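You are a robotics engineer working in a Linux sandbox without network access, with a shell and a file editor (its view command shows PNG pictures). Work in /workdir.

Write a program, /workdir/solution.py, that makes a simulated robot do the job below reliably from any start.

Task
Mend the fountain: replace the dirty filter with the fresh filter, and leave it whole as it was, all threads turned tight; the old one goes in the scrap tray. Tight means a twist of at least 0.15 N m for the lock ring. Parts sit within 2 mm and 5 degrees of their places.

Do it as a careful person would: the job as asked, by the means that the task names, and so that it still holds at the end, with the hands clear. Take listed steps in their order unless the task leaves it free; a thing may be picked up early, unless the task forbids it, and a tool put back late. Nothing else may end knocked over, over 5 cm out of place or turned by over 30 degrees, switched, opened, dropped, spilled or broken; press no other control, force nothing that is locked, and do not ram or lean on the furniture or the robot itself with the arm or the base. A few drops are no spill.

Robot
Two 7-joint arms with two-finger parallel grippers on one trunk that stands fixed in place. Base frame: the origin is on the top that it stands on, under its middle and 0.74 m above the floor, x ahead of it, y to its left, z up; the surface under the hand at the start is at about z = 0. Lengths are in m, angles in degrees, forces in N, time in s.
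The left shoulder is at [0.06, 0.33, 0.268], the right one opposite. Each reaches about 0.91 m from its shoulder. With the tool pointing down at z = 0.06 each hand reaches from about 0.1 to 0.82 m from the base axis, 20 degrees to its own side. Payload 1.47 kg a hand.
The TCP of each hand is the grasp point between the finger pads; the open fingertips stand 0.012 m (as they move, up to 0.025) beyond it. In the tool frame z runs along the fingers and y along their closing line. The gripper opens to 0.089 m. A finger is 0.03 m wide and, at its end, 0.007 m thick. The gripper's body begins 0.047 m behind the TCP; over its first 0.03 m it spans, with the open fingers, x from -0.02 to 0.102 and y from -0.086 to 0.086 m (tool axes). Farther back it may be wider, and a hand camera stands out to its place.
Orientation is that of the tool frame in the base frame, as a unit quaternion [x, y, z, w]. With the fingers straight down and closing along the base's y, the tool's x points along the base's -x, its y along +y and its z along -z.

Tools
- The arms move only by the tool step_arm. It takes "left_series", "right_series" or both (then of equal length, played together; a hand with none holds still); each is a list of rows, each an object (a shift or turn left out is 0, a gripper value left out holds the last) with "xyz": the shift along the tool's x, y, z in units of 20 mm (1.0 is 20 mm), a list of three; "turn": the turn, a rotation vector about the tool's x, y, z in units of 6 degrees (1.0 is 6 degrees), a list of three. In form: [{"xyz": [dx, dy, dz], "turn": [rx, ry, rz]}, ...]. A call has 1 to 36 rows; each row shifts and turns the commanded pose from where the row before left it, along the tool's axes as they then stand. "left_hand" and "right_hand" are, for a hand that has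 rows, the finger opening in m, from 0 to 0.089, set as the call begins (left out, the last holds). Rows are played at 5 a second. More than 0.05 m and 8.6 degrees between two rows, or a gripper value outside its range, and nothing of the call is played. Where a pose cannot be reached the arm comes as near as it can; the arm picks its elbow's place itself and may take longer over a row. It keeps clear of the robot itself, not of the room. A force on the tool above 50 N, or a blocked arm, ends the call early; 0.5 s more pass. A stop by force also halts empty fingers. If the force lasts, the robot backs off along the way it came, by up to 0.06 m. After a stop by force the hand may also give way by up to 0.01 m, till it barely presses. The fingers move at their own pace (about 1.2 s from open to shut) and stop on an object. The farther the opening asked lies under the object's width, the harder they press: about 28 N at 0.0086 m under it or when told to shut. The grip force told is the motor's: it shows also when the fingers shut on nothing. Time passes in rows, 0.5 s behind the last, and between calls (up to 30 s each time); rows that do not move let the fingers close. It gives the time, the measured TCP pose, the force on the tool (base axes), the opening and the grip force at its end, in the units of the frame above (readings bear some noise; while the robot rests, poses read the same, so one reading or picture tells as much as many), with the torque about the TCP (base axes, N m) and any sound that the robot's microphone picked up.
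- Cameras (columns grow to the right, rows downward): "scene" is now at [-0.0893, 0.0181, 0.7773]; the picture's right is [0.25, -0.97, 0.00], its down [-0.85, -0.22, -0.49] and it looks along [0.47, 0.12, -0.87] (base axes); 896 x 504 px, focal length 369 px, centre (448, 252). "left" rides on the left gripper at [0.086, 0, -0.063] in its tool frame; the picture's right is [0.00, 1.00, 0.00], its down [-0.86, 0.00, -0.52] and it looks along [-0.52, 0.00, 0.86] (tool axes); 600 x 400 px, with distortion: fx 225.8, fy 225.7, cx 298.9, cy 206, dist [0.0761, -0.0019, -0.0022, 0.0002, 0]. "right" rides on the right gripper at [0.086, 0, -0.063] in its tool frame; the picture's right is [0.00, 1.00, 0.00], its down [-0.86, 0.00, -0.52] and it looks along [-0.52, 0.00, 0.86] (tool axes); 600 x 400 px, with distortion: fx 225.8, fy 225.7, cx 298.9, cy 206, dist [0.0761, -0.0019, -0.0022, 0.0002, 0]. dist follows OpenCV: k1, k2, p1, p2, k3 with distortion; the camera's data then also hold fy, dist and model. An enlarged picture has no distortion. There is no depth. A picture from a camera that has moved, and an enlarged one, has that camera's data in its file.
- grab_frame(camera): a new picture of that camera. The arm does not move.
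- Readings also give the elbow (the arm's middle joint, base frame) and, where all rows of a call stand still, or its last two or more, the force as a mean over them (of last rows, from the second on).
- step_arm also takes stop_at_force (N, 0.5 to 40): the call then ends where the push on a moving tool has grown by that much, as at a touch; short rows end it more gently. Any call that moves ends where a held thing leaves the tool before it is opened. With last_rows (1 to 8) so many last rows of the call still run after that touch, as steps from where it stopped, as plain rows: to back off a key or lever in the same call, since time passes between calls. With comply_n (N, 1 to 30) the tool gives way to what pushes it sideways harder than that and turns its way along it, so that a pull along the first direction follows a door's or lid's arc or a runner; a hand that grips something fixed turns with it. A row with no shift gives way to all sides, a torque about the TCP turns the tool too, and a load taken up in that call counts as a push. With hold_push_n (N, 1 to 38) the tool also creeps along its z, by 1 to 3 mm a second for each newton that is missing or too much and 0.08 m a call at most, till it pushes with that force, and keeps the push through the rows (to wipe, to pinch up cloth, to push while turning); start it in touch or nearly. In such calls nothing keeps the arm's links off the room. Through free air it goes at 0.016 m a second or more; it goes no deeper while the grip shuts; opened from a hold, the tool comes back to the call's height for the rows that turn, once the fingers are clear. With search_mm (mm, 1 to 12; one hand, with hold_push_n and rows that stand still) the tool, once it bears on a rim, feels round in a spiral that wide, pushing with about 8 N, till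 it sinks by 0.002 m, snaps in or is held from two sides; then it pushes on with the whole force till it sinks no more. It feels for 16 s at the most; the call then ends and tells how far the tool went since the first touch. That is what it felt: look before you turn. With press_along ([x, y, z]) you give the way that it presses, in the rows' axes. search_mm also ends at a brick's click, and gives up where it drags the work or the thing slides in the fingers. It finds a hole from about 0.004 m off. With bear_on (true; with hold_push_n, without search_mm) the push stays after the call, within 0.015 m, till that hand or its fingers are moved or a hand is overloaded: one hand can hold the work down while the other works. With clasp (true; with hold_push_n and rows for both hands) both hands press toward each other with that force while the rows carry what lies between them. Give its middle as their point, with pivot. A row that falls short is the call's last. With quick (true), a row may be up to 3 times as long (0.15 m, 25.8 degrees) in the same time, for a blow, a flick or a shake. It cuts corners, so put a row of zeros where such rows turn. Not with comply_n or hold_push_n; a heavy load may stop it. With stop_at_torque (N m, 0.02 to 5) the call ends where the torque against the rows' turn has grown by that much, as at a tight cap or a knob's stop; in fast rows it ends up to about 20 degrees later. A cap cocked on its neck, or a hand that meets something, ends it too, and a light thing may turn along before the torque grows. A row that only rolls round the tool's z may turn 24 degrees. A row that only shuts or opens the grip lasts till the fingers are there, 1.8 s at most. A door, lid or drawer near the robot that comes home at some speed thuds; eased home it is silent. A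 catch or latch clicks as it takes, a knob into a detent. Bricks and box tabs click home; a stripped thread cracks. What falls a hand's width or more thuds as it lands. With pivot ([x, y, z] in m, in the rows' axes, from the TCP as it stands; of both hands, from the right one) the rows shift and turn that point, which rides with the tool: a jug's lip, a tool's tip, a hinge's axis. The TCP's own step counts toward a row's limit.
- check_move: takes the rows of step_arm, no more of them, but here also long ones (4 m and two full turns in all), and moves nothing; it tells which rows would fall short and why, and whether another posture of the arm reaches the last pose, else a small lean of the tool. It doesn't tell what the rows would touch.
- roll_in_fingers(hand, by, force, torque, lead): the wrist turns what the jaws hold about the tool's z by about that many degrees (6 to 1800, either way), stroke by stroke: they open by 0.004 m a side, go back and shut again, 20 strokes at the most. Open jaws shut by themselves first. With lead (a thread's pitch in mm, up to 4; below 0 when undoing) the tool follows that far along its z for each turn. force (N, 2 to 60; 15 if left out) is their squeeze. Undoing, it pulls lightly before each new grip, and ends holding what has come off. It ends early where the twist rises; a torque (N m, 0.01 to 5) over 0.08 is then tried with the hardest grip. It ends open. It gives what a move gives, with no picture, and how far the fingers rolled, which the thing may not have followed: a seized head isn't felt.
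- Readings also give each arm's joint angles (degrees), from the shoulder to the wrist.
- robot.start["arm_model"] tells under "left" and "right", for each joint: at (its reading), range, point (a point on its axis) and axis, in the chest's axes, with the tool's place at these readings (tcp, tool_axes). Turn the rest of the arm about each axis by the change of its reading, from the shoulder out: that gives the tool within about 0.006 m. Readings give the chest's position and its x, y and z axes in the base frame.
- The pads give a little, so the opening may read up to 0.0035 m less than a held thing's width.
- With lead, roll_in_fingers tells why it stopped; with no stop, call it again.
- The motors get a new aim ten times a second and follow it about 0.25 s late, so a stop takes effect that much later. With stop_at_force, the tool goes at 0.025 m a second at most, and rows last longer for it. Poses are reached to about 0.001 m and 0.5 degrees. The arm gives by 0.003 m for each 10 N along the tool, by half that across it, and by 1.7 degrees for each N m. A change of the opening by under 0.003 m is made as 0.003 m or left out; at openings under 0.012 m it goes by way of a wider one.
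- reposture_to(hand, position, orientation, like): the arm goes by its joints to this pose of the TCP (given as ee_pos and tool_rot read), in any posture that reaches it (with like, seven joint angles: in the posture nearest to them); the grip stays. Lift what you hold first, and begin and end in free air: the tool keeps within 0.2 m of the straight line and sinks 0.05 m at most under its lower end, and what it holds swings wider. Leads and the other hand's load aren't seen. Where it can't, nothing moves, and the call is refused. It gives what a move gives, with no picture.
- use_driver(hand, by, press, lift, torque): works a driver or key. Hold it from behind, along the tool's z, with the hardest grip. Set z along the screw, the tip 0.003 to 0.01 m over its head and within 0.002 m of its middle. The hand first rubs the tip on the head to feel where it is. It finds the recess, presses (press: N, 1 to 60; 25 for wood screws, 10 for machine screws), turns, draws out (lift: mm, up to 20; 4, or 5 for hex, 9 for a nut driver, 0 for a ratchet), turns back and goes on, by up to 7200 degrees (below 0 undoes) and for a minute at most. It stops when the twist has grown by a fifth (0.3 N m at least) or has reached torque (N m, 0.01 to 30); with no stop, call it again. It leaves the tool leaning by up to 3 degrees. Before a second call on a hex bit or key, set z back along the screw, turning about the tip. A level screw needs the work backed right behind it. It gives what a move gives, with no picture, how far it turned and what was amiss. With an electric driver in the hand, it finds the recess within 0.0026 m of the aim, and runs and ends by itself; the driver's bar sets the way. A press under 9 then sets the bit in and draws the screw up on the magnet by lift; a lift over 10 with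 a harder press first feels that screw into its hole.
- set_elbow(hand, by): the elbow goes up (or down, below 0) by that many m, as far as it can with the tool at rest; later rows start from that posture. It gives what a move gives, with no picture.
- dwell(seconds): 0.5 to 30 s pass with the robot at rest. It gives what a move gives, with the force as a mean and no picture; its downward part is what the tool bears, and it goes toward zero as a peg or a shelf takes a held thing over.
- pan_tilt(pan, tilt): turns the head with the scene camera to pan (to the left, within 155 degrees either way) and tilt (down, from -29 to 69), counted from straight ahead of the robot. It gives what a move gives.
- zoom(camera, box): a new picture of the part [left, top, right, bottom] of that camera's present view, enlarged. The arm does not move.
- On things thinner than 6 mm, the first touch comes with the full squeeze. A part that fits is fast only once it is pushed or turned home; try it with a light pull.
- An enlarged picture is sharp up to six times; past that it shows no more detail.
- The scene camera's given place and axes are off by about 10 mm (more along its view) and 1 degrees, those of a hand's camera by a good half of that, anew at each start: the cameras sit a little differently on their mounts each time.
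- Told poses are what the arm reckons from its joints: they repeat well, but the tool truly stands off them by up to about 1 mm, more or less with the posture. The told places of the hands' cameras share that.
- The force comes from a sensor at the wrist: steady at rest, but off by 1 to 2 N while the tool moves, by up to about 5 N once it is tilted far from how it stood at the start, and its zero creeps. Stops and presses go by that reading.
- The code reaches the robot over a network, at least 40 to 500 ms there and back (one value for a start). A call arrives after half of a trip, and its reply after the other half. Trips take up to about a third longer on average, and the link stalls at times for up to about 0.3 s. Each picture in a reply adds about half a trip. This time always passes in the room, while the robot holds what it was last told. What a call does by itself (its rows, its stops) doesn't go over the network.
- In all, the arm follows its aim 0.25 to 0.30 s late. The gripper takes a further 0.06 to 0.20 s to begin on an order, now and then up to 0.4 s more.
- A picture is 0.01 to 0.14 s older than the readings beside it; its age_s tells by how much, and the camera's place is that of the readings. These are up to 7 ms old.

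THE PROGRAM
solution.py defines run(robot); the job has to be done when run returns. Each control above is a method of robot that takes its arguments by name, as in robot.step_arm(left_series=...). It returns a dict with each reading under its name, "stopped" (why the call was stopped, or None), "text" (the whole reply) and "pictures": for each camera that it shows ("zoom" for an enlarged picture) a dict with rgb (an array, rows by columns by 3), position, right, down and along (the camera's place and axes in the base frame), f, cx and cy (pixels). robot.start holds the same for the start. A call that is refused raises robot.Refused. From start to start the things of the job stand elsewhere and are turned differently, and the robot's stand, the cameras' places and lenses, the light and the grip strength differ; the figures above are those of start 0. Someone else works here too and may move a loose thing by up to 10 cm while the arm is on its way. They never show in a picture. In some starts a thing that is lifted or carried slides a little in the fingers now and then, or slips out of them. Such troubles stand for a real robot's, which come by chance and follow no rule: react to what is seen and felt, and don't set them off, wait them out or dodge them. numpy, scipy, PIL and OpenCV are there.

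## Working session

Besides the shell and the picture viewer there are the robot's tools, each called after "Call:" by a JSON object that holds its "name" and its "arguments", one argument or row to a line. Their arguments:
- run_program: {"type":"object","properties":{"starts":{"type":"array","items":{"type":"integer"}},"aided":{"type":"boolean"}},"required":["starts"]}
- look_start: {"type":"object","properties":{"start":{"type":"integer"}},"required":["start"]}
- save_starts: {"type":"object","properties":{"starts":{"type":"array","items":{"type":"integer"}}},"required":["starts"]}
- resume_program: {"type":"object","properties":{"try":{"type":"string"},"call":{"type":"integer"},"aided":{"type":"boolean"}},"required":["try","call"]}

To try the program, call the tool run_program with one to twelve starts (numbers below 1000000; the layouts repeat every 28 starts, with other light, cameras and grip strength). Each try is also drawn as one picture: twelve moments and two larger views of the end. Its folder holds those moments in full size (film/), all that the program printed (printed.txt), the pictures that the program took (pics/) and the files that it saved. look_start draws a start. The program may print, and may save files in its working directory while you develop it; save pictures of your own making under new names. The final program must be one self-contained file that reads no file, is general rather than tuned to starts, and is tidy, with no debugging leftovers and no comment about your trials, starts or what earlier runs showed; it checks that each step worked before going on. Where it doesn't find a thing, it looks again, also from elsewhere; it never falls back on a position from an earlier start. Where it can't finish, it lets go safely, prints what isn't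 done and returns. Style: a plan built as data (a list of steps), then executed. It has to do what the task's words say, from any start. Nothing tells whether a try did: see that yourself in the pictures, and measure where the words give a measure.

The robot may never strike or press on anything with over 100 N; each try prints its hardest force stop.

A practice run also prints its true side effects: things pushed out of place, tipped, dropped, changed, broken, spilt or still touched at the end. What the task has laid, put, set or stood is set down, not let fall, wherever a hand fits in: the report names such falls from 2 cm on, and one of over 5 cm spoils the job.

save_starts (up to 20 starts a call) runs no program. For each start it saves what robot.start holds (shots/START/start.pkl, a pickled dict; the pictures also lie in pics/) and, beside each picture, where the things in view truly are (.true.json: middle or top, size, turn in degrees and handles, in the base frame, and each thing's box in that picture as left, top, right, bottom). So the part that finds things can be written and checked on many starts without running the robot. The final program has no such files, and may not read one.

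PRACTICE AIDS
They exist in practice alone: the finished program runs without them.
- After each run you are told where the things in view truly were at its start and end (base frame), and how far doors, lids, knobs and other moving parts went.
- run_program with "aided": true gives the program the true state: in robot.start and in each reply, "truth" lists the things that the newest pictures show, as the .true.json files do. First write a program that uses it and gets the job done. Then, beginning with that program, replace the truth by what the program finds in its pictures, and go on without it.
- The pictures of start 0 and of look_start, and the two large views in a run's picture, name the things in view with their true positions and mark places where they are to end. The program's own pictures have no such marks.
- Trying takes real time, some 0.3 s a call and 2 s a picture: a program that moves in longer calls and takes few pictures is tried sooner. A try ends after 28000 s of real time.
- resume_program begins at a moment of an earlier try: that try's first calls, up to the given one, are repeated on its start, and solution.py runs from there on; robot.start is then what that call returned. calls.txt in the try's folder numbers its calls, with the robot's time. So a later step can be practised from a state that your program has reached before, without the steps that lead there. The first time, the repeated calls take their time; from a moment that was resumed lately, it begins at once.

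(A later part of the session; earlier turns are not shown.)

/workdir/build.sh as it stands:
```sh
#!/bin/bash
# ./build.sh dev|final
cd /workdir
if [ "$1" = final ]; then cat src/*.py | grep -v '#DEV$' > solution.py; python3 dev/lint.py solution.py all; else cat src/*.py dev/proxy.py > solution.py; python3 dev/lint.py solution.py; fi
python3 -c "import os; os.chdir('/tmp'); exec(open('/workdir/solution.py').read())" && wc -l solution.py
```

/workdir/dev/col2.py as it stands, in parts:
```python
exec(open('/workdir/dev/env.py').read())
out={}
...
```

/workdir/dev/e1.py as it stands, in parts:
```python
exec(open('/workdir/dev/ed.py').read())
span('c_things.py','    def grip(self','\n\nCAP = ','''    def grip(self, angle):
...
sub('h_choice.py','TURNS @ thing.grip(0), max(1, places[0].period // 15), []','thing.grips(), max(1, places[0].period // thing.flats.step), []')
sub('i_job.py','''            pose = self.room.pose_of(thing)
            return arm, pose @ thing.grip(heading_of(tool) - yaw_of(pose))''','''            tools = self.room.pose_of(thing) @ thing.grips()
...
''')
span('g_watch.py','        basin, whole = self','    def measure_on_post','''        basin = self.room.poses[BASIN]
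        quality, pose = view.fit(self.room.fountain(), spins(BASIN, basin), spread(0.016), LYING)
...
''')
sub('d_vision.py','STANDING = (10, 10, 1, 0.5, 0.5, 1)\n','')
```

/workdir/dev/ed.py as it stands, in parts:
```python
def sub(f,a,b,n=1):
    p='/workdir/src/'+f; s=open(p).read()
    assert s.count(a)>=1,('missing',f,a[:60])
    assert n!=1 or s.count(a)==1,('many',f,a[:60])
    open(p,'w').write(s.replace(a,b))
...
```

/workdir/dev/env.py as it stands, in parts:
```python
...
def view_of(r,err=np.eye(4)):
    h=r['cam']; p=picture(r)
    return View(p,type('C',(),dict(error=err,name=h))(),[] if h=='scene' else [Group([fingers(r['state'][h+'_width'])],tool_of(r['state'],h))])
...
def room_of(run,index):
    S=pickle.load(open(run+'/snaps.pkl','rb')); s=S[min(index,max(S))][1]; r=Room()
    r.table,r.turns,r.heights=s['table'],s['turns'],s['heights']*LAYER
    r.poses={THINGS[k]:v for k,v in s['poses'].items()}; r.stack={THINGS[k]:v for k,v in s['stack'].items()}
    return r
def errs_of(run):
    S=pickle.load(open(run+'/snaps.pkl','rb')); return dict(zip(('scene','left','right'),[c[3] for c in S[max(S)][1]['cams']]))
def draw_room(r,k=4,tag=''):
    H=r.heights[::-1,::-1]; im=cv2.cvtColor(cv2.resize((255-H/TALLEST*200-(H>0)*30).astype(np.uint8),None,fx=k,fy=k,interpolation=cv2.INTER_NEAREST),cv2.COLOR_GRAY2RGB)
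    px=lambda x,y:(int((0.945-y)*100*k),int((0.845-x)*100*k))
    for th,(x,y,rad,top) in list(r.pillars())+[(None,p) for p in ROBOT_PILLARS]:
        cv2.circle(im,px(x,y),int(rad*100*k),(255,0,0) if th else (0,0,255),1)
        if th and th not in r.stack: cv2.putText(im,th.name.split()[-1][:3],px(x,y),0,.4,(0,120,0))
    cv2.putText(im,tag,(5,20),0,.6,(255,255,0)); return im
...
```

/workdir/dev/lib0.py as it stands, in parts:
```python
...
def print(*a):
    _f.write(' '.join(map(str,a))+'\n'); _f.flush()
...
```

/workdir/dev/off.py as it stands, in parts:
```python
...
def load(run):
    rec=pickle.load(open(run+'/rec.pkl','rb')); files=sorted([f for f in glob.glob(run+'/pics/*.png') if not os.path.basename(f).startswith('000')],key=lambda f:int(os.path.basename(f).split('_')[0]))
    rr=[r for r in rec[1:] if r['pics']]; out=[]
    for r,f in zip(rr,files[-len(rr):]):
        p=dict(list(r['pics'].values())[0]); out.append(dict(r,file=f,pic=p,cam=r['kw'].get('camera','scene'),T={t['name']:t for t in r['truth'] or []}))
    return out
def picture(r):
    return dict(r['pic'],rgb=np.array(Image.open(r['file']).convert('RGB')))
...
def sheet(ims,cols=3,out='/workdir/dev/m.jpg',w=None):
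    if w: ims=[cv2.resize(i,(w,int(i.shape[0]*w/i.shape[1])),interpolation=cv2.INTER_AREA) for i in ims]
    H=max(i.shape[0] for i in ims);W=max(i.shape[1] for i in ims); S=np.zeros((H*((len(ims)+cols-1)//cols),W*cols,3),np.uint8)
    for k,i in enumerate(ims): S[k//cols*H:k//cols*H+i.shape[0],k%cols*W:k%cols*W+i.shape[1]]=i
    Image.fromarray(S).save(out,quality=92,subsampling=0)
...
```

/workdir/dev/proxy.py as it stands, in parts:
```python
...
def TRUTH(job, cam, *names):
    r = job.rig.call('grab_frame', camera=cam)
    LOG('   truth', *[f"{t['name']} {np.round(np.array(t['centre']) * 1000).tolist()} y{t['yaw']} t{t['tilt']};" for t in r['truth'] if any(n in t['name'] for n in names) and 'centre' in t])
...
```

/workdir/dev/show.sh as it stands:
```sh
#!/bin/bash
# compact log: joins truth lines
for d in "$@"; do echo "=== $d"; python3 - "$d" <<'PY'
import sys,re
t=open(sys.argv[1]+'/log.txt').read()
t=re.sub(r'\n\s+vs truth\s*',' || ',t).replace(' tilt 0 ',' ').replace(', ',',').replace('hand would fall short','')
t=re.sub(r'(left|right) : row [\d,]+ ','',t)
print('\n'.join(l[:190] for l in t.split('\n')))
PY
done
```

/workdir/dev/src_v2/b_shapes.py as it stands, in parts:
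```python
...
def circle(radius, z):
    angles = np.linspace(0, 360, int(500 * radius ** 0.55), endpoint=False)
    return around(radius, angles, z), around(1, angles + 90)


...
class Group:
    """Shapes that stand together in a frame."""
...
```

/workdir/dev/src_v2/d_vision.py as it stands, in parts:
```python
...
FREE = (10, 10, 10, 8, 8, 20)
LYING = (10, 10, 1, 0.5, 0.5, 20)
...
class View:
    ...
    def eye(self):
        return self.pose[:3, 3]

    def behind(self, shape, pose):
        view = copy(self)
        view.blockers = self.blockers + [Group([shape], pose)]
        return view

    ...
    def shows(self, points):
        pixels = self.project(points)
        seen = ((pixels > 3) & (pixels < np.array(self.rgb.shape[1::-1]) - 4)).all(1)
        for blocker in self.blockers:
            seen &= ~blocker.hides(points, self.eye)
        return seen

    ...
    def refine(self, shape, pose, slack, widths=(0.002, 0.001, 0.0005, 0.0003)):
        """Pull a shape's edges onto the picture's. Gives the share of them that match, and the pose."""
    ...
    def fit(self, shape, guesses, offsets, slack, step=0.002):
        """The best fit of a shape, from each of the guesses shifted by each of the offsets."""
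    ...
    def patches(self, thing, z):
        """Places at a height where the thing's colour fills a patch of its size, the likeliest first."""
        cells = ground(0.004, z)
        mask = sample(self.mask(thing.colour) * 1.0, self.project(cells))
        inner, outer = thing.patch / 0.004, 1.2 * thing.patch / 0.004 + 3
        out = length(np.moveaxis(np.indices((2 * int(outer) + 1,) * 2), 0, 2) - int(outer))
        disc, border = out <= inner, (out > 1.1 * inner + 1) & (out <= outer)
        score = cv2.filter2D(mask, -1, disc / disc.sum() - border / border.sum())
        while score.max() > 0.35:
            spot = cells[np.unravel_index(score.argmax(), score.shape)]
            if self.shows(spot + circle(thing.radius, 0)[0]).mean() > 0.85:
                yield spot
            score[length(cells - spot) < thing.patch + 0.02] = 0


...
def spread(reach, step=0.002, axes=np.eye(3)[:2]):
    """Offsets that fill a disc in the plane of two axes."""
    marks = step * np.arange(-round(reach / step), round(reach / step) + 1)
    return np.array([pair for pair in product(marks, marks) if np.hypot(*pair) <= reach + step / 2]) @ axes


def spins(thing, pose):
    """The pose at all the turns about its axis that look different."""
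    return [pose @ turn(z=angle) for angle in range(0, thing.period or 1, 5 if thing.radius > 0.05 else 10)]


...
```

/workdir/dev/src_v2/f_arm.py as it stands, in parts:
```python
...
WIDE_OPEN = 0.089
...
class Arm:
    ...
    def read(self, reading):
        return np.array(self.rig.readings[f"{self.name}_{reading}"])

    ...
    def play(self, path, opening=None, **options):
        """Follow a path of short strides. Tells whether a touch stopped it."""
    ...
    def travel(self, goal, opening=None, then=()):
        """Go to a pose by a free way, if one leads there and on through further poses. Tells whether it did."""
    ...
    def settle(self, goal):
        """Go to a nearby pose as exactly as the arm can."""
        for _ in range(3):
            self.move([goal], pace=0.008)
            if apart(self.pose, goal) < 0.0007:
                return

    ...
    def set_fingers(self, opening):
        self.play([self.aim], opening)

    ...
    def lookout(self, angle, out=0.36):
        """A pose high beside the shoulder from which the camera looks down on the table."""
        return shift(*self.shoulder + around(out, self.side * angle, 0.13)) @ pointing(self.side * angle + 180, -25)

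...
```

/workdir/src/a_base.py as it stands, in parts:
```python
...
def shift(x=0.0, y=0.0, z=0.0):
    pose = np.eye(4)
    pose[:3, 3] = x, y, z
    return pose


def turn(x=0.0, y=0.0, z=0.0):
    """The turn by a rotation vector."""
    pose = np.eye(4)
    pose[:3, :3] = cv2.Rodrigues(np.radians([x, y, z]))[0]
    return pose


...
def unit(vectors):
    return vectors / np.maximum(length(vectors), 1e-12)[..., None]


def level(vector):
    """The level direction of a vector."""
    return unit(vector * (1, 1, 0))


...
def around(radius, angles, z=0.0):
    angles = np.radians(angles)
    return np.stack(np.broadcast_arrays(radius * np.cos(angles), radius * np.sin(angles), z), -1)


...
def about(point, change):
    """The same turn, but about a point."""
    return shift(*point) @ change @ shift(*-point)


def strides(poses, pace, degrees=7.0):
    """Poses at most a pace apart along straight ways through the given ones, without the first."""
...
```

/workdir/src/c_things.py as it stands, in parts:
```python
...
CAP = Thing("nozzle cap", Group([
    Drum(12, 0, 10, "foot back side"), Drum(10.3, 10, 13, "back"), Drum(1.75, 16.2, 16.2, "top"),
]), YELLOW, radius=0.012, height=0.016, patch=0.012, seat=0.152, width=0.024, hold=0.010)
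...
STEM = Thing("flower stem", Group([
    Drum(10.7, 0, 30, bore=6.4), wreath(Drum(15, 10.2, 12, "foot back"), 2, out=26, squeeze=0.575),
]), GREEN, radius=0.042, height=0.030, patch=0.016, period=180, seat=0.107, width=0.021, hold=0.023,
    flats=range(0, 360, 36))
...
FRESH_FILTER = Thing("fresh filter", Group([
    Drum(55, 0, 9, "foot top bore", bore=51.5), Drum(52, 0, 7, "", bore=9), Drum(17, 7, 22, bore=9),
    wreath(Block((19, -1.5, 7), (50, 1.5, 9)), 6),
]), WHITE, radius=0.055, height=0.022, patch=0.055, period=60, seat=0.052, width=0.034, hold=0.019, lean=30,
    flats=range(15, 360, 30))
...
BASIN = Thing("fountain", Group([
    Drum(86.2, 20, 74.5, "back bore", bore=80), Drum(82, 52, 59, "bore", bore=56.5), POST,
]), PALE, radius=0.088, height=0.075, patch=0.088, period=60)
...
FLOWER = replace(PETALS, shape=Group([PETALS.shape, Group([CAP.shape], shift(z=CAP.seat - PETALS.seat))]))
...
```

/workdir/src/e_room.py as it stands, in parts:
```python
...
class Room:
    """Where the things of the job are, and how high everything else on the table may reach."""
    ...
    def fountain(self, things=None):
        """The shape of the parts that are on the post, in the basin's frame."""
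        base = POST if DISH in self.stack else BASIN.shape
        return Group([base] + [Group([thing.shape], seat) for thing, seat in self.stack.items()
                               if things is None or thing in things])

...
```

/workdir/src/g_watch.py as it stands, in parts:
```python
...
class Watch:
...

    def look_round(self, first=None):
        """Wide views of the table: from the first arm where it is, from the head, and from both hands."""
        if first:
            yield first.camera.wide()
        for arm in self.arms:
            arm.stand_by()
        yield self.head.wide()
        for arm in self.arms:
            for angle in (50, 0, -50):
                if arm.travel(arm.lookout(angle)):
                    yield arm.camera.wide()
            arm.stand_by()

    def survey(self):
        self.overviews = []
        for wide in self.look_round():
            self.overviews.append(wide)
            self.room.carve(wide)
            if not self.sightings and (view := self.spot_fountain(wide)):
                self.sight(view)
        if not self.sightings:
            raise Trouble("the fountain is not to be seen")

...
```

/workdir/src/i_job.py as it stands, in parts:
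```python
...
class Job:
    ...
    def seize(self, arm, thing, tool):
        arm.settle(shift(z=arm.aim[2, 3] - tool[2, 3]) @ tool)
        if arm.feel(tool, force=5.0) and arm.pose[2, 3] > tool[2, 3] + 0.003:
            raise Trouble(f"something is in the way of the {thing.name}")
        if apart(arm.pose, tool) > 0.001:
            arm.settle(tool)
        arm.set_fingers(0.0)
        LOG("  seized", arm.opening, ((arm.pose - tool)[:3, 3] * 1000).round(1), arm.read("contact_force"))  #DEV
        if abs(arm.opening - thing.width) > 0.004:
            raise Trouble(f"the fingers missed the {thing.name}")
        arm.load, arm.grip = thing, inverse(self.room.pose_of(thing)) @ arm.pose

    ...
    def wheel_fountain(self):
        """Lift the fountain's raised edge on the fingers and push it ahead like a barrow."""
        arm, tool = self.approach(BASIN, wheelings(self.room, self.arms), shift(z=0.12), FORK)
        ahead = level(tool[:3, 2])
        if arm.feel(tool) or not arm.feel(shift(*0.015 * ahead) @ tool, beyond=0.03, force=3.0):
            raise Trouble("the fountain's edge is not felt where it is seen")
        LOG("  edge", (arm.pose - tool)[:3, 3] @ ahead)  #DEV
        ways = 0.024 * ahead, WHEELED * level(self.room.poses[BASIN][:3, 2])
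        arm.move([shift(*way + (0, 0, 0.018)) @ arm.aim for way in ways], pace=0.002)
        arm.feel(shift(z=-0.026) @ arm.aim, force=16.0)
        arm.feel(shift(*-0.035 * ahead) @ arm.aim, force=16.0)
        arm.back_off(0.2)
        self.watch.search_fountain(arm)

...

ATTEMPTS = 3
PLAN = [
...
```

View /workdir/dev/m.jpg

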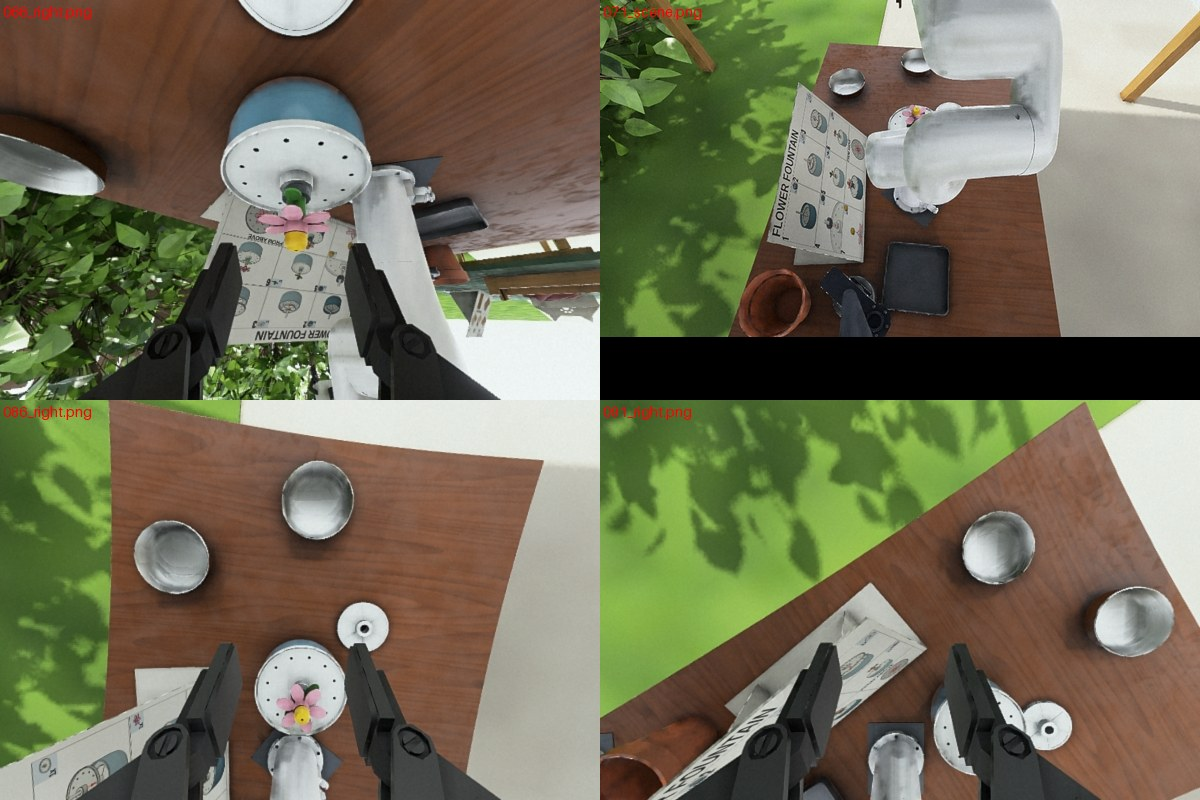

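```bash
cd /workdir && cat dev/off.py | head -40; cat > /tmp/t.py <<'P'
exec(open('/workdir/dev/env.py').read())
run='runs/032_start10'; R=load(run); room=room_of(run,4); E=errs_of(run)
for r in R:
    if r['cam']=='right' and r['name']=='grab_frame' and 48<r['n']<76:
        v=view_of(r,E['right']).behind(Group([BASIN.shape, room.fountain()]), room.poses[BASIN])
        P=shift(.146,-.66,room.table)
        print(r['n'],'shows',v.shows(P[:3,3]+(0,0,.011)+circle(.055,0)[0]).mean(), [s.round(3).tolist() for s in islice(v.patches(FRESH_FILTER,room.table+.011),8)], v.fit(FRESH_FILTER.shape,spins(FRESH_FILTER,P),spread(.02,.003),LYING,.003)[0])
P
python3 /tmp/t.py
```

```text
import sys,pickle,glob,json,os
from PIL import Image
np.set_printoptions(precision=2,suppress=True,linewidth=170)
MOUNT=np.eye(4); MOUNT[:3]=np.transpose([[0,1,0],[-0.8563,0,-0.5165],[-0.5165,0,0.8563],[0.086,0,-0.063]])
def tool_of(st,h):
    T=shift(*st[h+'_ee_pos']);T[:3,:3]=Rotation.from_quat(st[h+'_tool_rot']).as_matrix();return T
def load(run):
    rec=pickle.load(open(run+'/rec.pkl','rb')); files=sorted([f for f in glob.glob(run+'/pics/*.png') if not os.path.basename(f).startswith('000')],key=lambda f:int(os.path.basename(f).split('_')[0]))
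    rr=[r for r in rec[1:] if r['pics']]; out=[]
    for r,f in zip(rr,files[-len(rr):]):
        p=dict(list(r['pics'].values())[0]); out.append(dict(r,file=f,pic=p,cam=r['kw'].get('camera','scene'),T={t['name']:t for t in r['truth'] or []}))
    return out
def picture(r):
    return dict(r['pic'],rgb=np.array(Image.open(r['file']).convert('RGB')))
def picfile(f):
    return dict(json.load(open(f[:-4]+'.json')),rgb=np.array(Image.open(f).convert('RGB')))
def sheet(ims,cols=3,out='/workdir/dev/m.jpg',w=None):
    if w: ims=[cv2.resize(i,(w,int(i.shape[0]*w/i.shape[1])),interpolation=cv2.INTER_AREA) for i in ims]
    H=max(i.shape[0] for i in ims);W=max(i.shape[1] for i in ims); S=np.zeros((H*((len(ims)+cols-1)//cols),W*cols,3),np.uint8)
    for k,i in enumerate(ims): S[k//cols*H:k//cols*H+i.shape[0],k%cols*W:k%cols*W+i.shape[1]]=i
    Image.fromarray(S).save(out,quality=92,subsampling=0)
def dots(im,px,col=(255,0,0)):
    for u,v in px: cv2.circle(im,(int(round(u)),int(round(v))),1,col,-1)
    return im

def big(v,S,P,k=2,blockers=()):
    im=cv2.resize(v.rgb,None,fx=k,fy=k,interpolation=cv2.INTER_CUBIC)
    return dots(im,(v.project(visible_edges(v,S,P,blockers)[0])+0.5)*k-0.5)
65 shows 0.8316831683168316 [[0.38, -0.774, 0.01], [0.528, -0.51, 0.01], [0.024, -0.302, 0.01], [-0.052, -0.95, 0.01]] 0.69598543751859
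69 shows 0.37623762376237624 [[0.524, -0.518, 0.01], [0.064, -0.33, 0.01], [0.38, -0.834, 0.01], [0.724, -0.77, 0.01], [0.584, -0.85, 0.01], [0.396, -0.27, 0.01], [0.328, -0.326, 0.01], [0.516, -0.882, 0.01]] 0.7042506827289385
73 shows 0.0 [[0.064, 0.326, 0.01], [0.064, -0.326, 0.01], [0.556, -0.578, 0.01], [0.3, -0.154, 0.01], [0.172, -0.014, 0.01], [0.008, 0.378, 0.01], [0.268, -0.086, 0.01], [0.412, -0.278, 0.01]] 0.0
```

```bash
cd /workdir && cat > /tmp/e.py <<'P'
exec(open('dev/ed.py').read())
sub('g_watch.py','def look_round(self, first=None):','def look_round(self, first=None, angles=(50, 0, -50, -25, 25, 100)):')
sub('g_watch.py','''            for angle in (50, 0, -50):
                if arm.travel(arm.lookout(angle)):''','''            for angle in angles:
                if arm.travel(arm.lookout(angle), None if arm.load else WIDE_OPEN):''')
sub('g_watch.py','for wide in self.look_round():','for wide in self.look_round(angles=(50, 0, -50)):')
sub('d_vision.py','.mean() > 0.85:','.mean() > 0.65:')
sub('i_job.py','''        ahead = level(tool[:3, 2])
        ramp = about(self.room.poses[thing][:3, 3] + thing.radius * ahead, turn(*14 * tool[:3, 1])) @ arm.aim
        arm.play(strides([arm.aim, ramp, shift(*-0.06 * ahead) @ ramp, shift(*-0.06 * ahead) @ arm.aim], 0.002, 2.0))
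''','''        way = [shift(*-out * level(tool[:3, 2]) + (0, 0, up)) @ arm.aim
               for out, up in ((0, 0), (0, 0.016), (0.06, 0.016), (0.065, 0.001))]
        arm.play(strides(way, 0.002), stop_at_force=20)
''')
sub('i_job.py','''PRYING)
        arm.settle(''','''PRYING)
        arm.set_fingers(CAP.width + 0.01)
        arm.settle(''')
sub('i_job.py','ATTEMPTS = 3','ATTEMPTS = 4')
P
python3 /tmp/e.py && ./build.sh dev
```

```text
1520 solution.py
```

Call:
{"name": "run_program", "arguments": {
  "starts": [32,38,41,3],
  "aided": true
}}

```text
start 32: the program ran to its end; ended at 167 s after 98 calls; force stops 0; side effects: none; picture: runs/033_start32/film.png
truly, at the start (base frame, m): fountain basin middle [0.27, -0.171, 0.077], turned -124.0 degrees; drinking dish middle [0.27, -0.171, 0.078], turned -124.0 degrees; fresh filter middle [0.245, -0.281, 0.005], turned -101.0 degrees; flower stem middle [0.271, -0.167, 0.118], turned -126.0 degrees; petal ring middle [0.271, -0.166, 0.14], turned -127.0 degrees; nozzle cap middle [0.271, -0.165, 0.157], turned -124.0 degrees; scrap top [0.222, 0.118, -0.004], turned 68.0 degrees; steel cat dish middle [0.392, -0.462, 0.013], turned -78.0 degrees; fountain leaflet middle [0.496, 0.148, 0.124], turned -86.0 degrees; scrap tray middle [0.222, 0.118, 0.003], turned 68.0 degrees; steel cat dish middle [0.618, -0.273, 0.013], turned -78.0 degrees
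truly, at the end (base frame, m): fountain basin middle [0.27, -0.171, 0.077], turned -124.0 degrees; drinking dish middle [0.271, -0.17, 0.078], turned -124.0 degrees; fresh filter middle [0.245, -0.281, 0.004], turned -101.0 degrees; flower stem middle [0.271, -0.167, 0.118], turned -126.0 degrees; petal ring middle [0.271, -0.166, 0.14], turned -127.0 degrees; nozzle cap middle [0.271, -0.165, 0.157], turned -124.0 degrees; scrap top [0.222, 0.118, -0.004], turned 68.0 degrees; clay flowerpot middle [0.199, 0.57, 0.045], turned -78.0 degrees; clay flowerpot middle [0.464, 0.472, 0.055], turned -78.0 degrees; steel cat dish middle [0.392, -0.462, 0.013], turned -78.0 degrees
free the fresh filter if the fountain stands on it: something is in the way of the fresh filter
free the fresh filter if the fountain stands on it: something is in the way of the fresh filter
free the fresh filter if the fountain stands on it: something is in the way of the fresh filter
free the fresh filter if the fountain stands on it: something is in the way of the fresh filter
Not done: free the fresh filter if the fountain stands on it; find the fresh filter; pull off the nozzle cap; take off the petal ring; take off the flower stem; unscrew the lock ring; take off the drinking dish; put the dirty filter in the scrap tray; put in the fresh filter; put back the drinking dish; put back the lock ring; tighten the lock ring; put back the flower stem; put back the petal ring; put back the nozzle cap; press the nozzle cap home; take the hands clear

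start 38: the program ran to its end; ended at 143 s after 103 calls; force stops 0; side effects: none; picture: runs/033_start38/film.png
truly, at the start (base frame, m): fountain basin middle [0.1, -0.522, 0.086], turned -138.0 degrees; drinking dish middle [0.101, -0.522, 0.088], turned -138.0 degrees; fresh filter middle [0.049, -0.555, 0.003], turned -92.0 degrees; flower stem middle [0.109, -0.517, 0.127], turned -138.0 degrees; petal ring middle [0.113, -0.515, 0.148], turned -137.0 degrees; lock ring middle [0.104, -0.52, 0.106], turned -138.0 degrees; nozzle cap middle [0.115, -0.513, 0.164], turned -138.0 degrees; scrap top [0.248, -0.021, -0.004], turned -102.0 degrees; clay flowerpot middle [0.577, 0.01, 0.055], turned -102.0 degrees; fountain leaflet middle [0.468, -0.292, 0.125], turned -94.0 degrees; steel cat dish middle [0.131, -0.815, 0.013], turned -102.0 degrees; scrap tray middle [0.248, -0.021, 0.003], turned -102.0 degrees; clay flowerpot middle [0.374, 0.207, 0.045], turned -102.0 degrees
truly, at the end (base frame, m): fountain basin middle [0.1, -0.522, 0.086], turned -138.0 degrees; drinking dish middle [0.101, -0.522, 0.088], turned -138.0 degrees; fresh filter middle [0.049, -0.555, 0.003], turned -92.0 degrees; flower stem middle [0.109, -0.517, 0.127], turned -138.0 degrees; petal ring middle [0.113, -0.515, 0.148], turned -137.0 degrees; lock ring middle [0.104, -0.52, 0.106], turned -138.0 degrees; nozzle cap middle [0.115, -0.513, 0.164], turned -138.0 degrees; scrap top [0.248, -0.021, -0.004], turned -102.0 degrees; steel cat dish middle [0.415, -0.733, 0.013], turned -102.0 degrees
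survey the table: the fountain is not to be seen
survey the table: the fountain is not to be seen
free the fresh filter if the fountain stands on it: no hand can get at the fountain
free the fresh filter if the fountain stands on it: no hand can get at the fountain
free the fresh filter if the fountain stands on it: no hand can get at the fountain
free the fresh filter if the fountain stands on it: no hand can get at the fountain
Not done: free the fresh filter if the fountain stands on it; find the fresh filter; pull off the nozzle cap; take off the petal ring; take off the flower stem; unscrew the lock ring; take off the drinking dish; put the dirty filter in the scrap tray; put in the fresh filter; put back the drinking dish; put back the lock ring; tighten the lock ring; put back the flower stem; put back the petal ring; put back the nozzle cap; press the nozzle cap home; take the hands clear

start 41: the program ran to its end; ended at 923 s after 395 calls; force stops 0; side effects: none; picture: runs/033_start41/film.png
truly, at the start (base frame, m): fountain basin middle [0.254, -0.282, 0.088], turned -112.0 degrees; drinking dish middle [0.254, -0.282, 0.089], turned -112.0 degrees; fresh filter middle [0.218, -0.335, 0.005], turned -76.0 degrees; flower stem middle [0.259, -0.274, 0.129], turned -111.0 degrees; petal ring middle [0.261, -0.27, 0.15], turned -111.0 degrees; lock ring middle [0.256, -0.278, 0.107], turned -112.0 degrees; nozzle cap middle [0.263, -0.268, 0.166], turned -112.0 degrees; dirty filter middle [0.252, -0.285, 0.071], turned -112.0 degrees; scrap top [0.276, 0.216, -0.002], turned -94.0 degrees; steel cat dish middle [0.268, -0.586, 0.016], turned -94.0 degrees; steel cat dish middle [0.538, -0.467, 0.016], turned -94.0 degrees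; fountain leaflet middle [0.565, -0.094, 0.127], turned -97.0 degrees
truly, at the end (base frame, m): fountain basin middle [0.31, -0.178, 0.074], turned -109.0 degrees; drinking dish middle [0.31, -0.177, 0.076], turned 161.0 degrees; flower stem middle [0.31, -0.179, 0.116], turned -107.0 degrees; petal ring middle [0.31, -0.178, 0.138], turned -50.0 degrees; lock ring middle [0.31, -0.178, 0.094], turned -180.0 degrees; nozzle cap middle [0.31, -0.178, 0.155], turned 146.0 degrees; dirty filter middle [0.276, 0.214, 0.009], turned 175.0 degrees; scrap top [0.276, 0.216, -0.002], turned -94.0 degrees; steel cat dish middle [0.268, -0.586, 0.016], turned -94.0 degrees; clay flowerpot middle [0.37, 0.459, 0.047], turned -94.0 degrees
put back the petal ring: the fingers missed the petal ring
The fountain is whole again with the fresh filter, and the dirty one lies in the scrap tray.

start 3: the program ran to its end; ended at 992 s after 392 calls; force stops 0; side effects: none; picture: runs/033_start3/film.png
truly, at the start (base frame, m): fountain basin middle [0.196, 0.16, 0.079], turned -125.0 degrees; drinking dish middle [0.196, 0.16, 0.081], turned -125.0 degrees; fresh filter middle [0.197, -0.083, 0.01], turned -101.0 degrees; flower stem middle [0.196, 0.16, 0.121], turned -125.0 degrees; petal ring middle [0.196, 0.16, 0.143], turned -125.0 degrees; lock ring middle [0.196, 0.16, 0.099], turned -125.0 degrees; nozzle cap middle [0.196, 0.16, 0.159], turned -125.0 degrees; scrap top [0.303, 0.368, 0.003], turned -103.0 degrees; steel cat dish middle [0.458, -0.346, 0.02], turned -103.0 degrees; scrap tray middle [0.303, 0.368, 0.01], turned -103.0 degrees; clay flowerpot middle [0.433, 0.595, 0.052], turned -103.0 degrees
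truly, at the end (base frame, m): fountain basin middle [0.197, 0.16, 0.079], turned -125.0 degrees; drinking dish middle [0.197, 0.159, 0.081], turned -125.0 degrees; fresh filter middle [0.197, 0.159, 0.062], turned -125.0 degrees; flower stem middle [0.198, 0.16, 0.121], turned -125.0 degrees; petal ring middle [0.197, 0.159, 0.143], turned -125.0 degrees; lock ring middle [0.197, 0.16, 0.099], turned 122.0 degrees; nozzle cap middle [0.197, 0.16, 0.159], turned -126.0 degrees; dirty filter middle [0.304, 0.369, 0.014], turned -74.0 degrees; scrap top [0.303, 0.368, 0.003], turned -103.0 degrees; clay flowerpot middle [0.433, 0.595, 0.052], turned -103.0 degrees; steel cat dish middle [0.173, -0.423, 0.02], turned -103.0 degrees
The fountain is whole again with the fresh filter, and the dirty one lies in the scrap tray.
```

```bash
cd /workdir && dev/show.sh runs/033_start38 | cut -c1-170 | head -30; dev/show.sh runs/033_start32 | sed -n '/3 free/,$p' | head -8 | cut -c1-150;  python3 dev/rec.py runs/033_start32 56 62 | cut -c1-200; dev/show.sh runs/033_start41 | sed -n '/16 put back/,$p' | head -16 | cut -c1-150; cat > /tmp/t.py <<'P'
exec(open('/workdir/dev/env.py').read())
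R=load('runs/033_start38')
print([(r['n'],r['cam'],r['name'][0]) for r in R][:40])
ims=[picture(r)['rgb'] for r in R if r['cam']!='left' and r['name']=='grab_frame'][:4]
sheet(ims+[draw_room(room_of('runs/033_start38',3),4)]+[picture([r for r in load('runs/033_start32') if r['cam']=='right' and r['n']>58][0])['rgb']],2,w=600)
P
python3 /tmp/t.py
```

```text
=== runs/033_start38
[0] t=0.0 0 survey the table
  sight right 0.5 [0.085,-0.5261,-0.0024] 9.2 || [-3.8,2.1,-9.5] -1 tilt 13 [21]
TROUBLE [29] the fountain is not to be seen 
  sight right 0.48 [0.0844,-0.5247,-0.0027] 9.1 || [-4.2,2.7,-9.7] -1 tilt 13 [47]
TROUBLE [55] the fountain is not to be seen 
  sight right 0.72 [0.0771,-0.5326,-0.0018] 13.1 || [-7.8,-0.7,-9.8] 0 tilt 13 [73]
[81] t=116.8 1 calibrate the cameras
  sight right 0.75 [0.074,-0.5255,0.0054] 12.9 || [-10.6,5.5,-2.7] 0 tilt 13 [84]
  sight right 0.8 [0.0818,-0.5264,0.0089] 12.5 || [-3.5,4.7,1.1] 0 tilt 13 [87]
  sight right 0.83 [0.084,-0.5319,0.0095] 13.1 || [-0.6,-0.2,1.4] 0 tilt 13 [90]
  sight right 0.81 [0.0847,-0.5319,0.009] 12.9 || [0.0,-0.5,1.0] 0 tilt 13 [93]
  calibrated [[-0.0,-0.0,-0.0,0.0,-0.0,-0.0],[0.0,0.0,-0.0,0.0,0.0,0.0],[-6.56,-2.2,-10.38,0.15,0.09,-0.01]] table -0.0076 || [-0.1,-0.3,0.8] 0 tilt 13 [93]
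[93] t=135.7 2 find the scrap tray
  find scrap tray 0.77 || (old) [-0.4,10.5,0.4] 1 [93]
[93] t=135.7 3 free the fresh filter if the fountain stands on it
  wheelings [inf,inf,inf,inf,inf,inf,inf,inf,inf,inf,inf,inf,inf,inf]
TROUBLE [93] no hand can get at the fountain 
  wheelings [inf,inf,inf,inf,inf,inf,inf,inf,inf,inf,inf,inf,inf,inf]
TROUBLE [95] no hand can get at the fountain 
  wheelings [inf,inf,inf,inf,inf,inf,inf,inf,inf,inf,inf,inf,inf,inf]
TROUBLE [97] no hand can get at the fountain 
  wheelings [inf,inf,inf,inf,inf,inf,inf,inf,inf,inf,inf,inf,inf,inf]
TROUBLE [99] no hand can get at the fountain 
real 93 cpu 10 {'check_move': [31,7.6],'step_arm': [32,52.9],'grab_frame': [33,18.9],'zoom': [7,3.8]}

[58] t=115.4 3 free the fresh filter if the fountain stands on it
  holds fresh filter [('r',4.8,101)] 1
  measure fresh filter 0.57 True || [-1.3,3.1,-1.9] 2 tilt 3 [61]
TROUBLE [63] something is in the way of the fresh filter 
  holds fresh filter [('r',4.7,101)] 1
  measure fresh filter 0.56 True || [-1.1,2.7,-1.9] 1 tilt 3 [70]
TROUBLE [72] something is in the way of the fresh filter 
  holds fresh filter [('r',4.7,101)] 1
56 step_ r series=36 hand=0.089 p 259.4,-227.1,232.7 z 0.08,0.41,-0.91 yaw 80.1 F 0.1,0.0,-0.1 T 0.01,0.01,0.00 w88.8  
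57 step_ r series=1 hand=0.089 p 259.4,-226.9,232.7 z 0.08,0.41,-0.91 yaw 80.3 F 0.1,0.1,-0.2 T 0.00,0.01,0.00 w88.8  
58 zoom r
60 step_ r series=7 hand=0.056 p 246.5,-294.0,112.2 z -0.09,0.49,-0.86 yaw 100.4 F 0.1,0.0,-0.2 T 0.02,0.02,0.00 w55.9  
61 zoom r
62 step_ r series=2 p 243.8,-282.3,112.6 z -0.05,0.50,-0.87 yaw 95.9 F 0.0,0.0,-0.1 T 0.02,0.01,0.00 w55.9  
[335] t=830.1 16 put back the petal ring
  holds petal ring [('r',0.6,120)] 20
  measure petal ring 0.89 True || [-0.6,0.2,0.4] 0 [338]
  seized 0.0 [-0.1,0.1,0.4] [-0.3,-0.1,0.0]
TROUBLE [342] the fingers missed the petal ring pop
  holds petal ring [('r',0.2,120)] 21
  measure petal ring 0.12 False || [9.8,-54.7,0.2] -10 [348]
  search petal ring right 0.9
  measure petal ring 0.88 True || [0.5,0.2,0.3] 0 [350]
  holds petal ring [('r',0.4,105)] 17
  measure petal ring 0.92 True || [0.2,0.3,0.5] 0 [353]
  seized 0.0256 [-0.4,0.6,0.6] [-0.4,0.1,0.2]
  load right petal ring 0.77 0.78 [-0.2,0.2,-0.1] [-0.0,0.1,0.1] || [-0.6,0.2,0.4] 0 [360]
  fountain 0.83 || [-0.1,1.2,0.8] 0 [360] || [-0.4,0.3,0.8] 0 [360]
  lowered False 1.8 [-0.1,0.0,0.1]
  fountain 0.77 || [0.4,1.1,1.0] 0 [367] || [0.1,0.5,1.0] 0 [367]
[(6, 'scene', 'g'), (9, 'left', 'g'), (12, 'left', 'g'), (15, 'left', 'g'), (20, 'right', 'g'), (21, 'right', 'z'), (24, 'right', 'g'), (27, 'right', 'g'), (30, 'left', 'g'), (31, 'right', 'g'), (32, 'scene', 'g'), (35, 'left', 'g'), (38, 'left', 'g'), (41, 'left', 'g'), (46, 'right', 'g'), (47, 'right', 'z'), (50, 'right', 'g'), (53, 'right', 'g'), (56, 'left', 'g'), (57, 'right', 'g'), (58, 'scene', 'g'), (61, 'left', 'g'), (64, 'left', 'g'), (67, 'left', 'g'), (72, 'right', 'g'), (73, 'right', 'z'), (76, 'right', 'g'), (79, 'right', 'g'), (84, 'right', 'z'), (87, 'right', 'z'), (90, 'right', 'z'), (93, 'right',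 'z'), (94, 'left', 'g'), (95, 'right', 'g'), (96, 'left', 'g'), (97, 'right', 'g'), (98, 'left', 'g'), (99, 'right', 'g'), (100, 'left', 'g'), (101, 'right', 'g')]
```

View /workdir/dev/m.jpg

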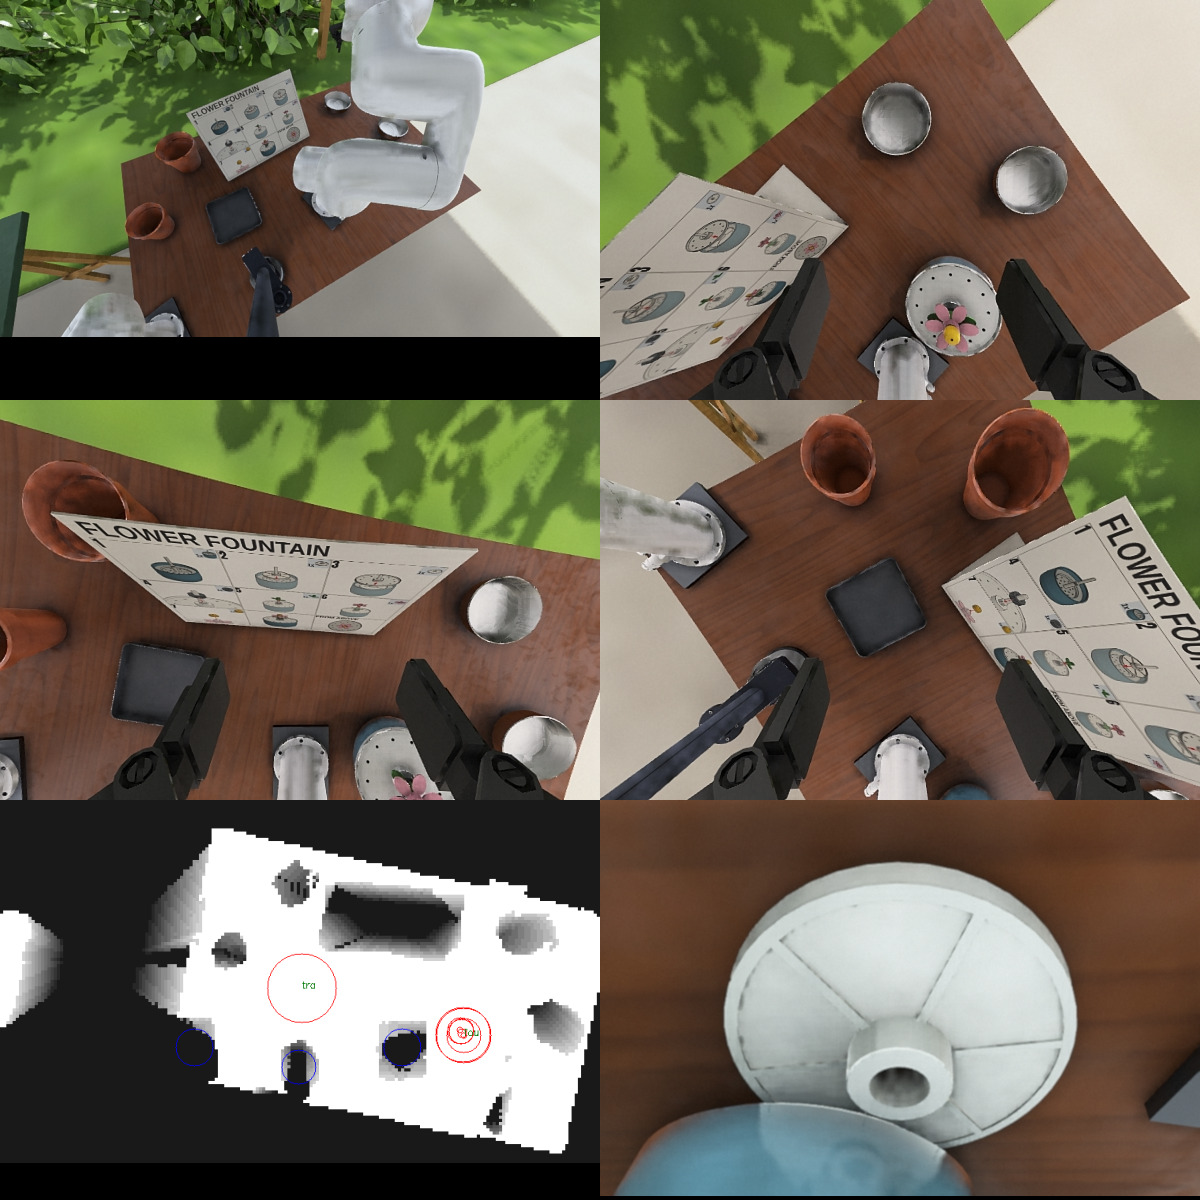

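Call:
{"name": "save_starts", "arguments": {
  "starts": [28,29,30,31,33,34,35,36,37,39,40,42,43,44,45,46,66,94,122,150]
}}

```text
shots/28: start.pkl, pics/000_scene.true.json, pics/000_right.true.json, pics/000_left.true.json
shots/29: start.pkl, pics/000_scene.true.json, pics/000_right.true.json, pics/000_left.true.json
shots/30: start.pkl, pics/000_scene.true.json, pics/000_right.true.json, pics/000_left.true.json
shots/31: start.pkl, pics/000_scene.true.json, pics/000_right.true.json, pics/000_left.true.json
shots/33: start.pkl, pics/000_scene.true.json, pics/000_right.true.json, pics/000_left.true.json
shots/34: start.pkl, pics/000_scene.true.json, pics/000_right.true.json, pics/000_left.true.json
shots/35: start.pkl, pics/000_scene.true.json, pics/000_right.true.json, pics/000_left.true.json
shots/36: start.pkl, pics/000_scene.true.json, pics/000_right.true.json, pics/000_left.true.json
shots/37: start.pkl, pics/000_scene.true.json, pics/000_right.true.json, pics/000_left.true.json
shots/39: start.pkl, pics/000_scene.true.json, pics/000_right.true.json, pics/000_left.true.json
shots/40: start.pkl, pics/000_scene.true.json, pics/000_right.true.json, pics/000_left.true.json
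shots/42: start.pkl, pics/000_scene.true.json, pics/000_right.true.json, pics/000_left.true.json
shots/43: start.pkl, pics/000_scene.true.json, pics/000_right.true.json, pics/000_left.true.json
shots/44: start.pkl, pics/000_scene.true.json, pics/000_right.true.json, pics/000_left.true.json
shots/45: start.pkl, pics/000_scene.true.json, pics/000_right.true.json, pics/000_left.true.json
shots/46: start.pkl, pics/000_scene.true.json, pics/000_right.true.json, pics/000_left.true.json
shots/66: start.pkl, pics/000_scene.true.json, pics/000_right.true.json, pics/000_left.true.json
shots/94: start.pkl, pics/000_scene.true.json, pics/000_right.true.json, pics/000_left.true.json
shots/122: start.pkl, pics/000_scene.true.json, pics/000_right.true.json, pics/000_left.true.json
shots/150: start.pkl, pics/000_scene.true.json, pics/000_right.true.json, pics/000_left.true.json
```

```bash
cd /workdir && cat > dev/stands.py <<'P'
import json,glob,os,numpy as np
from collections import defaultdict
D=defaultdict(lambda:defaultdict(list))
for d in sorted(glob.glob('/workdir/shots/*'),key=lambda d:int(os.path.basename(d))):
    s=int(os.path.basename(d)); T={}
    for c in('scene','left','right'): T.update({t['name']:t for t in json.load(open(f'{d}/pics/000_{c}.true.json'))['things']})
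    g=lambda n: tuple(np.round(T[n].get('centre',T[n].get('top'))[:2],2).tolist()) if n in T else None
    D[s%28][(g('fountain basin') or g('petal ring'),g('scrap') or g('scrap tray'))].append(s)
for k in sorted(D):
    if len(D[k])>1: print(k,dict(D[k]))
P
python3 dev/stands.py; python3 dev/rec.py runs/033_start32 62 64 | cut -c1-200; python3 dev/rec.py runs/033_start32 71 73 | cut -c1-200; python3 - <<'P'
import pickle
rec=pickle.load(open('runs/033_start32/rec.pkl','rb'))
for n in (62,63,72): print(rec[n]['state']['right_joint angles'], rec[n]['text'][-230:])
P
```

```text
9 {((0.17, 0.14), (0.2, 0.39)): [9], ((0.17, 0.14), None): [37]}
10 {((0.16, -0.6), (-0.09, -0.14)): [10, 94], ((0.1, -0.52), (0.25, -0.02)): [66, 122, 150]}
62 step_ r series=2 p 243.8,-282.3,112.6 z -0.05,0.50,-0.87 yaw 95.9 F 0.0,0.0,-0.1 T 0.02,0.01,0.00 w55.9  
63 step_ r series=20 force=5.0 p 244.8,-282.7,97.2 z -0.05,0.50,-0.87 yaw 95.8 F -0.4,-1.8,1.0 T 0.04,0.00,-0.02 w55.9 in row 5 : the force on the tool changed 
64 grab_ l
71 step_ r series=2 p 244.2,-282.0,111.8 z -0.05,0.49,-0.87 yaw 95.3 F 0.0,0.0,-0.3 T 0.02,0.00,0.00 w55.9  
72 step_ r series=20 force=5.0 p 244.9,-282.9,96.9 z -0.04,0.50,-0.87 yaw 95.2 F 0.3,-0.4,0.6 T 0.06,-0.01,0.00 w55.9 in row 5 : the force on the tool changed 
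73 grab_ l
[-18.3, -45.8, 2.1, 175.5, 31.7, 66.6, 50.0] ht_elbow: [-0.104, -0.2741, 0.51]
right joints allow a turn about the tool's z of: [150.0, -300.0]
chest position: [-0.0001, 0.0, 0.2679]
chest axes: [[1.0, 0.0, 0.0], [0.0, 1.0, 0.0], [0.0, 0.0, 1.0]]
head pan, tilt: [-0.9, 63.9]
[-35.7, -44.1, 22.7, 175.0, 45.3, 70.3, 38.3] 0.0], [0.0, 1.0, 0.0], [0.0, 0.0, 1.0]]
head pan, tilt: [-0.9, 63.9]
stopped in row 5 (right hand): the force on the tool changed by as much as was asked; the commanded pose now lies on the row's line, as far along as the tool got
[-35.1, -44.4, 22.0, 175.4, 45.2, 70.1, 39.0] 0.0], [0.0, 1.0, 0.0], [0.0, 0.0, 1.0]]
head pan, tilt: [-0.9, 63.9]
stopped in row 5 (right hand): the force on the tool changed by as much as was asked; the commanded pose now lies on the row's line, as far along as the tool got
```

```bash
cd /workdir && cat > /tmp/t.py <<'P'
exec(open('/workdir/dev/env.py').read())
import time
from multiprocessing import Pool
def one(a):
    run,r=a; room=Room(); v=view_of(r); mark=FLOWER
    if 'petal ring' not in r['T']: return None
    spot=np.array(r['T']['petal ring']['centre']); eye=v.eye; spot=eye+(spot-eye)*(eye[2]-mark.seat)/(eye[2]-spot[2])
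    tilts = [turn(*around(tilt, angle)) for tilt, count in ((0, 1), (5, 6), (10, 12), (14, 18)) for angle in range(0, 360, 360 // count)]
    q0,top=v.fit(mark.shape, spins(mark, shift(*spot)), spread(0.024), LYING)
    S=room.fountain(set(room.stack)-{STEM}); G=top@tilts@shift(z=-mark.seat)
    q1,p=v.fit(S,G,spread(.006),FREE,.003)
    q2,p2=v.refine(S,p,FREE)
    t0=time.time()
    off=np.vstack([spread(.006,.003)+d*unit(eye-top[:3,3]) for d in (-.015,0,.015)])
    q3,p3=v.fit(S,G,off,FREE,.003)
    return run[5:],r['n'],r['cam'][0],np.round([q0,q1,q2,q3],2).tolist(),r['T']['petal ring']['tilt']
A=[]
for run in sorted(glob.glob('runs/03[1-3]_*')):
    S=pickle.load(open(run+'/snaps.pkl','rb'))
    A+=[(run,r) for r in load(run) if r['name']=='zoom' and r['n']<=S[1][0]]
for x in Pool(os.cpu_count()).map(one,A): print(x)
print(os.cpu_count())
P
python3 /tmp/t.py
```

```text
('031_start10', 7, 's', [0.18, 0.17, 0.17, 0.16], 13)
('031_start10', 18, 'r', [0.46, 0.81, 0.8, 0.8], 13)
('031_start13', 7, 's', [0.46, 0.82, 0.82, 0.83], 12)
('031_start14', 7, 's', [0.84, 0.84, 0.84, 0.84], 0)
('031_start15', 7, 's', [0.77, 0.87, 0.87, 0.87], 0)
('031_start16', 7, 's', [0.83, 0.84, 0.84, 0.84], 0)
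('031_start17', 7, 's', [0.83, 0.85, 0.85, 0.85], 0)
('031_start18', 7, 's', [0.76, 0.88, 0.88, 0.88], 0)
('031_start19', 7, 's', [0.78, 0.82, 0.82, 0.82], 0)
('031_start22', 8, 's', [0.81, 0.87, 0.87, 0.87], 0)
('031_start25', 8, 's', [0.84, 0.87, 0.87, 0.88], 0)
('031_start3', 7, 's', [0.82, 0.87, 0.86, 0.87], 0)
('031_start4', 7, 's', [0.58, 0.73, 0.72, 0.73], 4)
('032_start10', 7, 's', [0.19, 0.16, 0.16, 0.17], 13)
('032_start10', 18, 'r', [0.47, 0.8, 0.8, 0.8], 13)
('032_start13', 7, 's', [0.46, 0.82, 0.81, 0.82], 12)
('032_start21', 7, 's', [0.72, 0.84, 0.84, 0.84], 4)
('032_start4', 7, 's', [0.58, 0.73, 0.72, 0.73], 4)
('033_start3', 7, 's', [0.82, 0.87, 0.87, 0.87], 0)
('033_start32', 7, 's', [0.66, 0.7, 0.7, 0.71], 4)
('033_start38', 21, 'r', [0.51, 0.44, 0.51, 0.86], 13)
('033_start38', 47, 'r', [0.49, 0.85, 0.85, 0.86], 13)
('033_start38', 73, 'r', [0.48, 0.76, 0.87, 0.86], 13)
('033_start41', 7, 's', [0.46, 0.83, 0.83, 0.83], 12)
2
```

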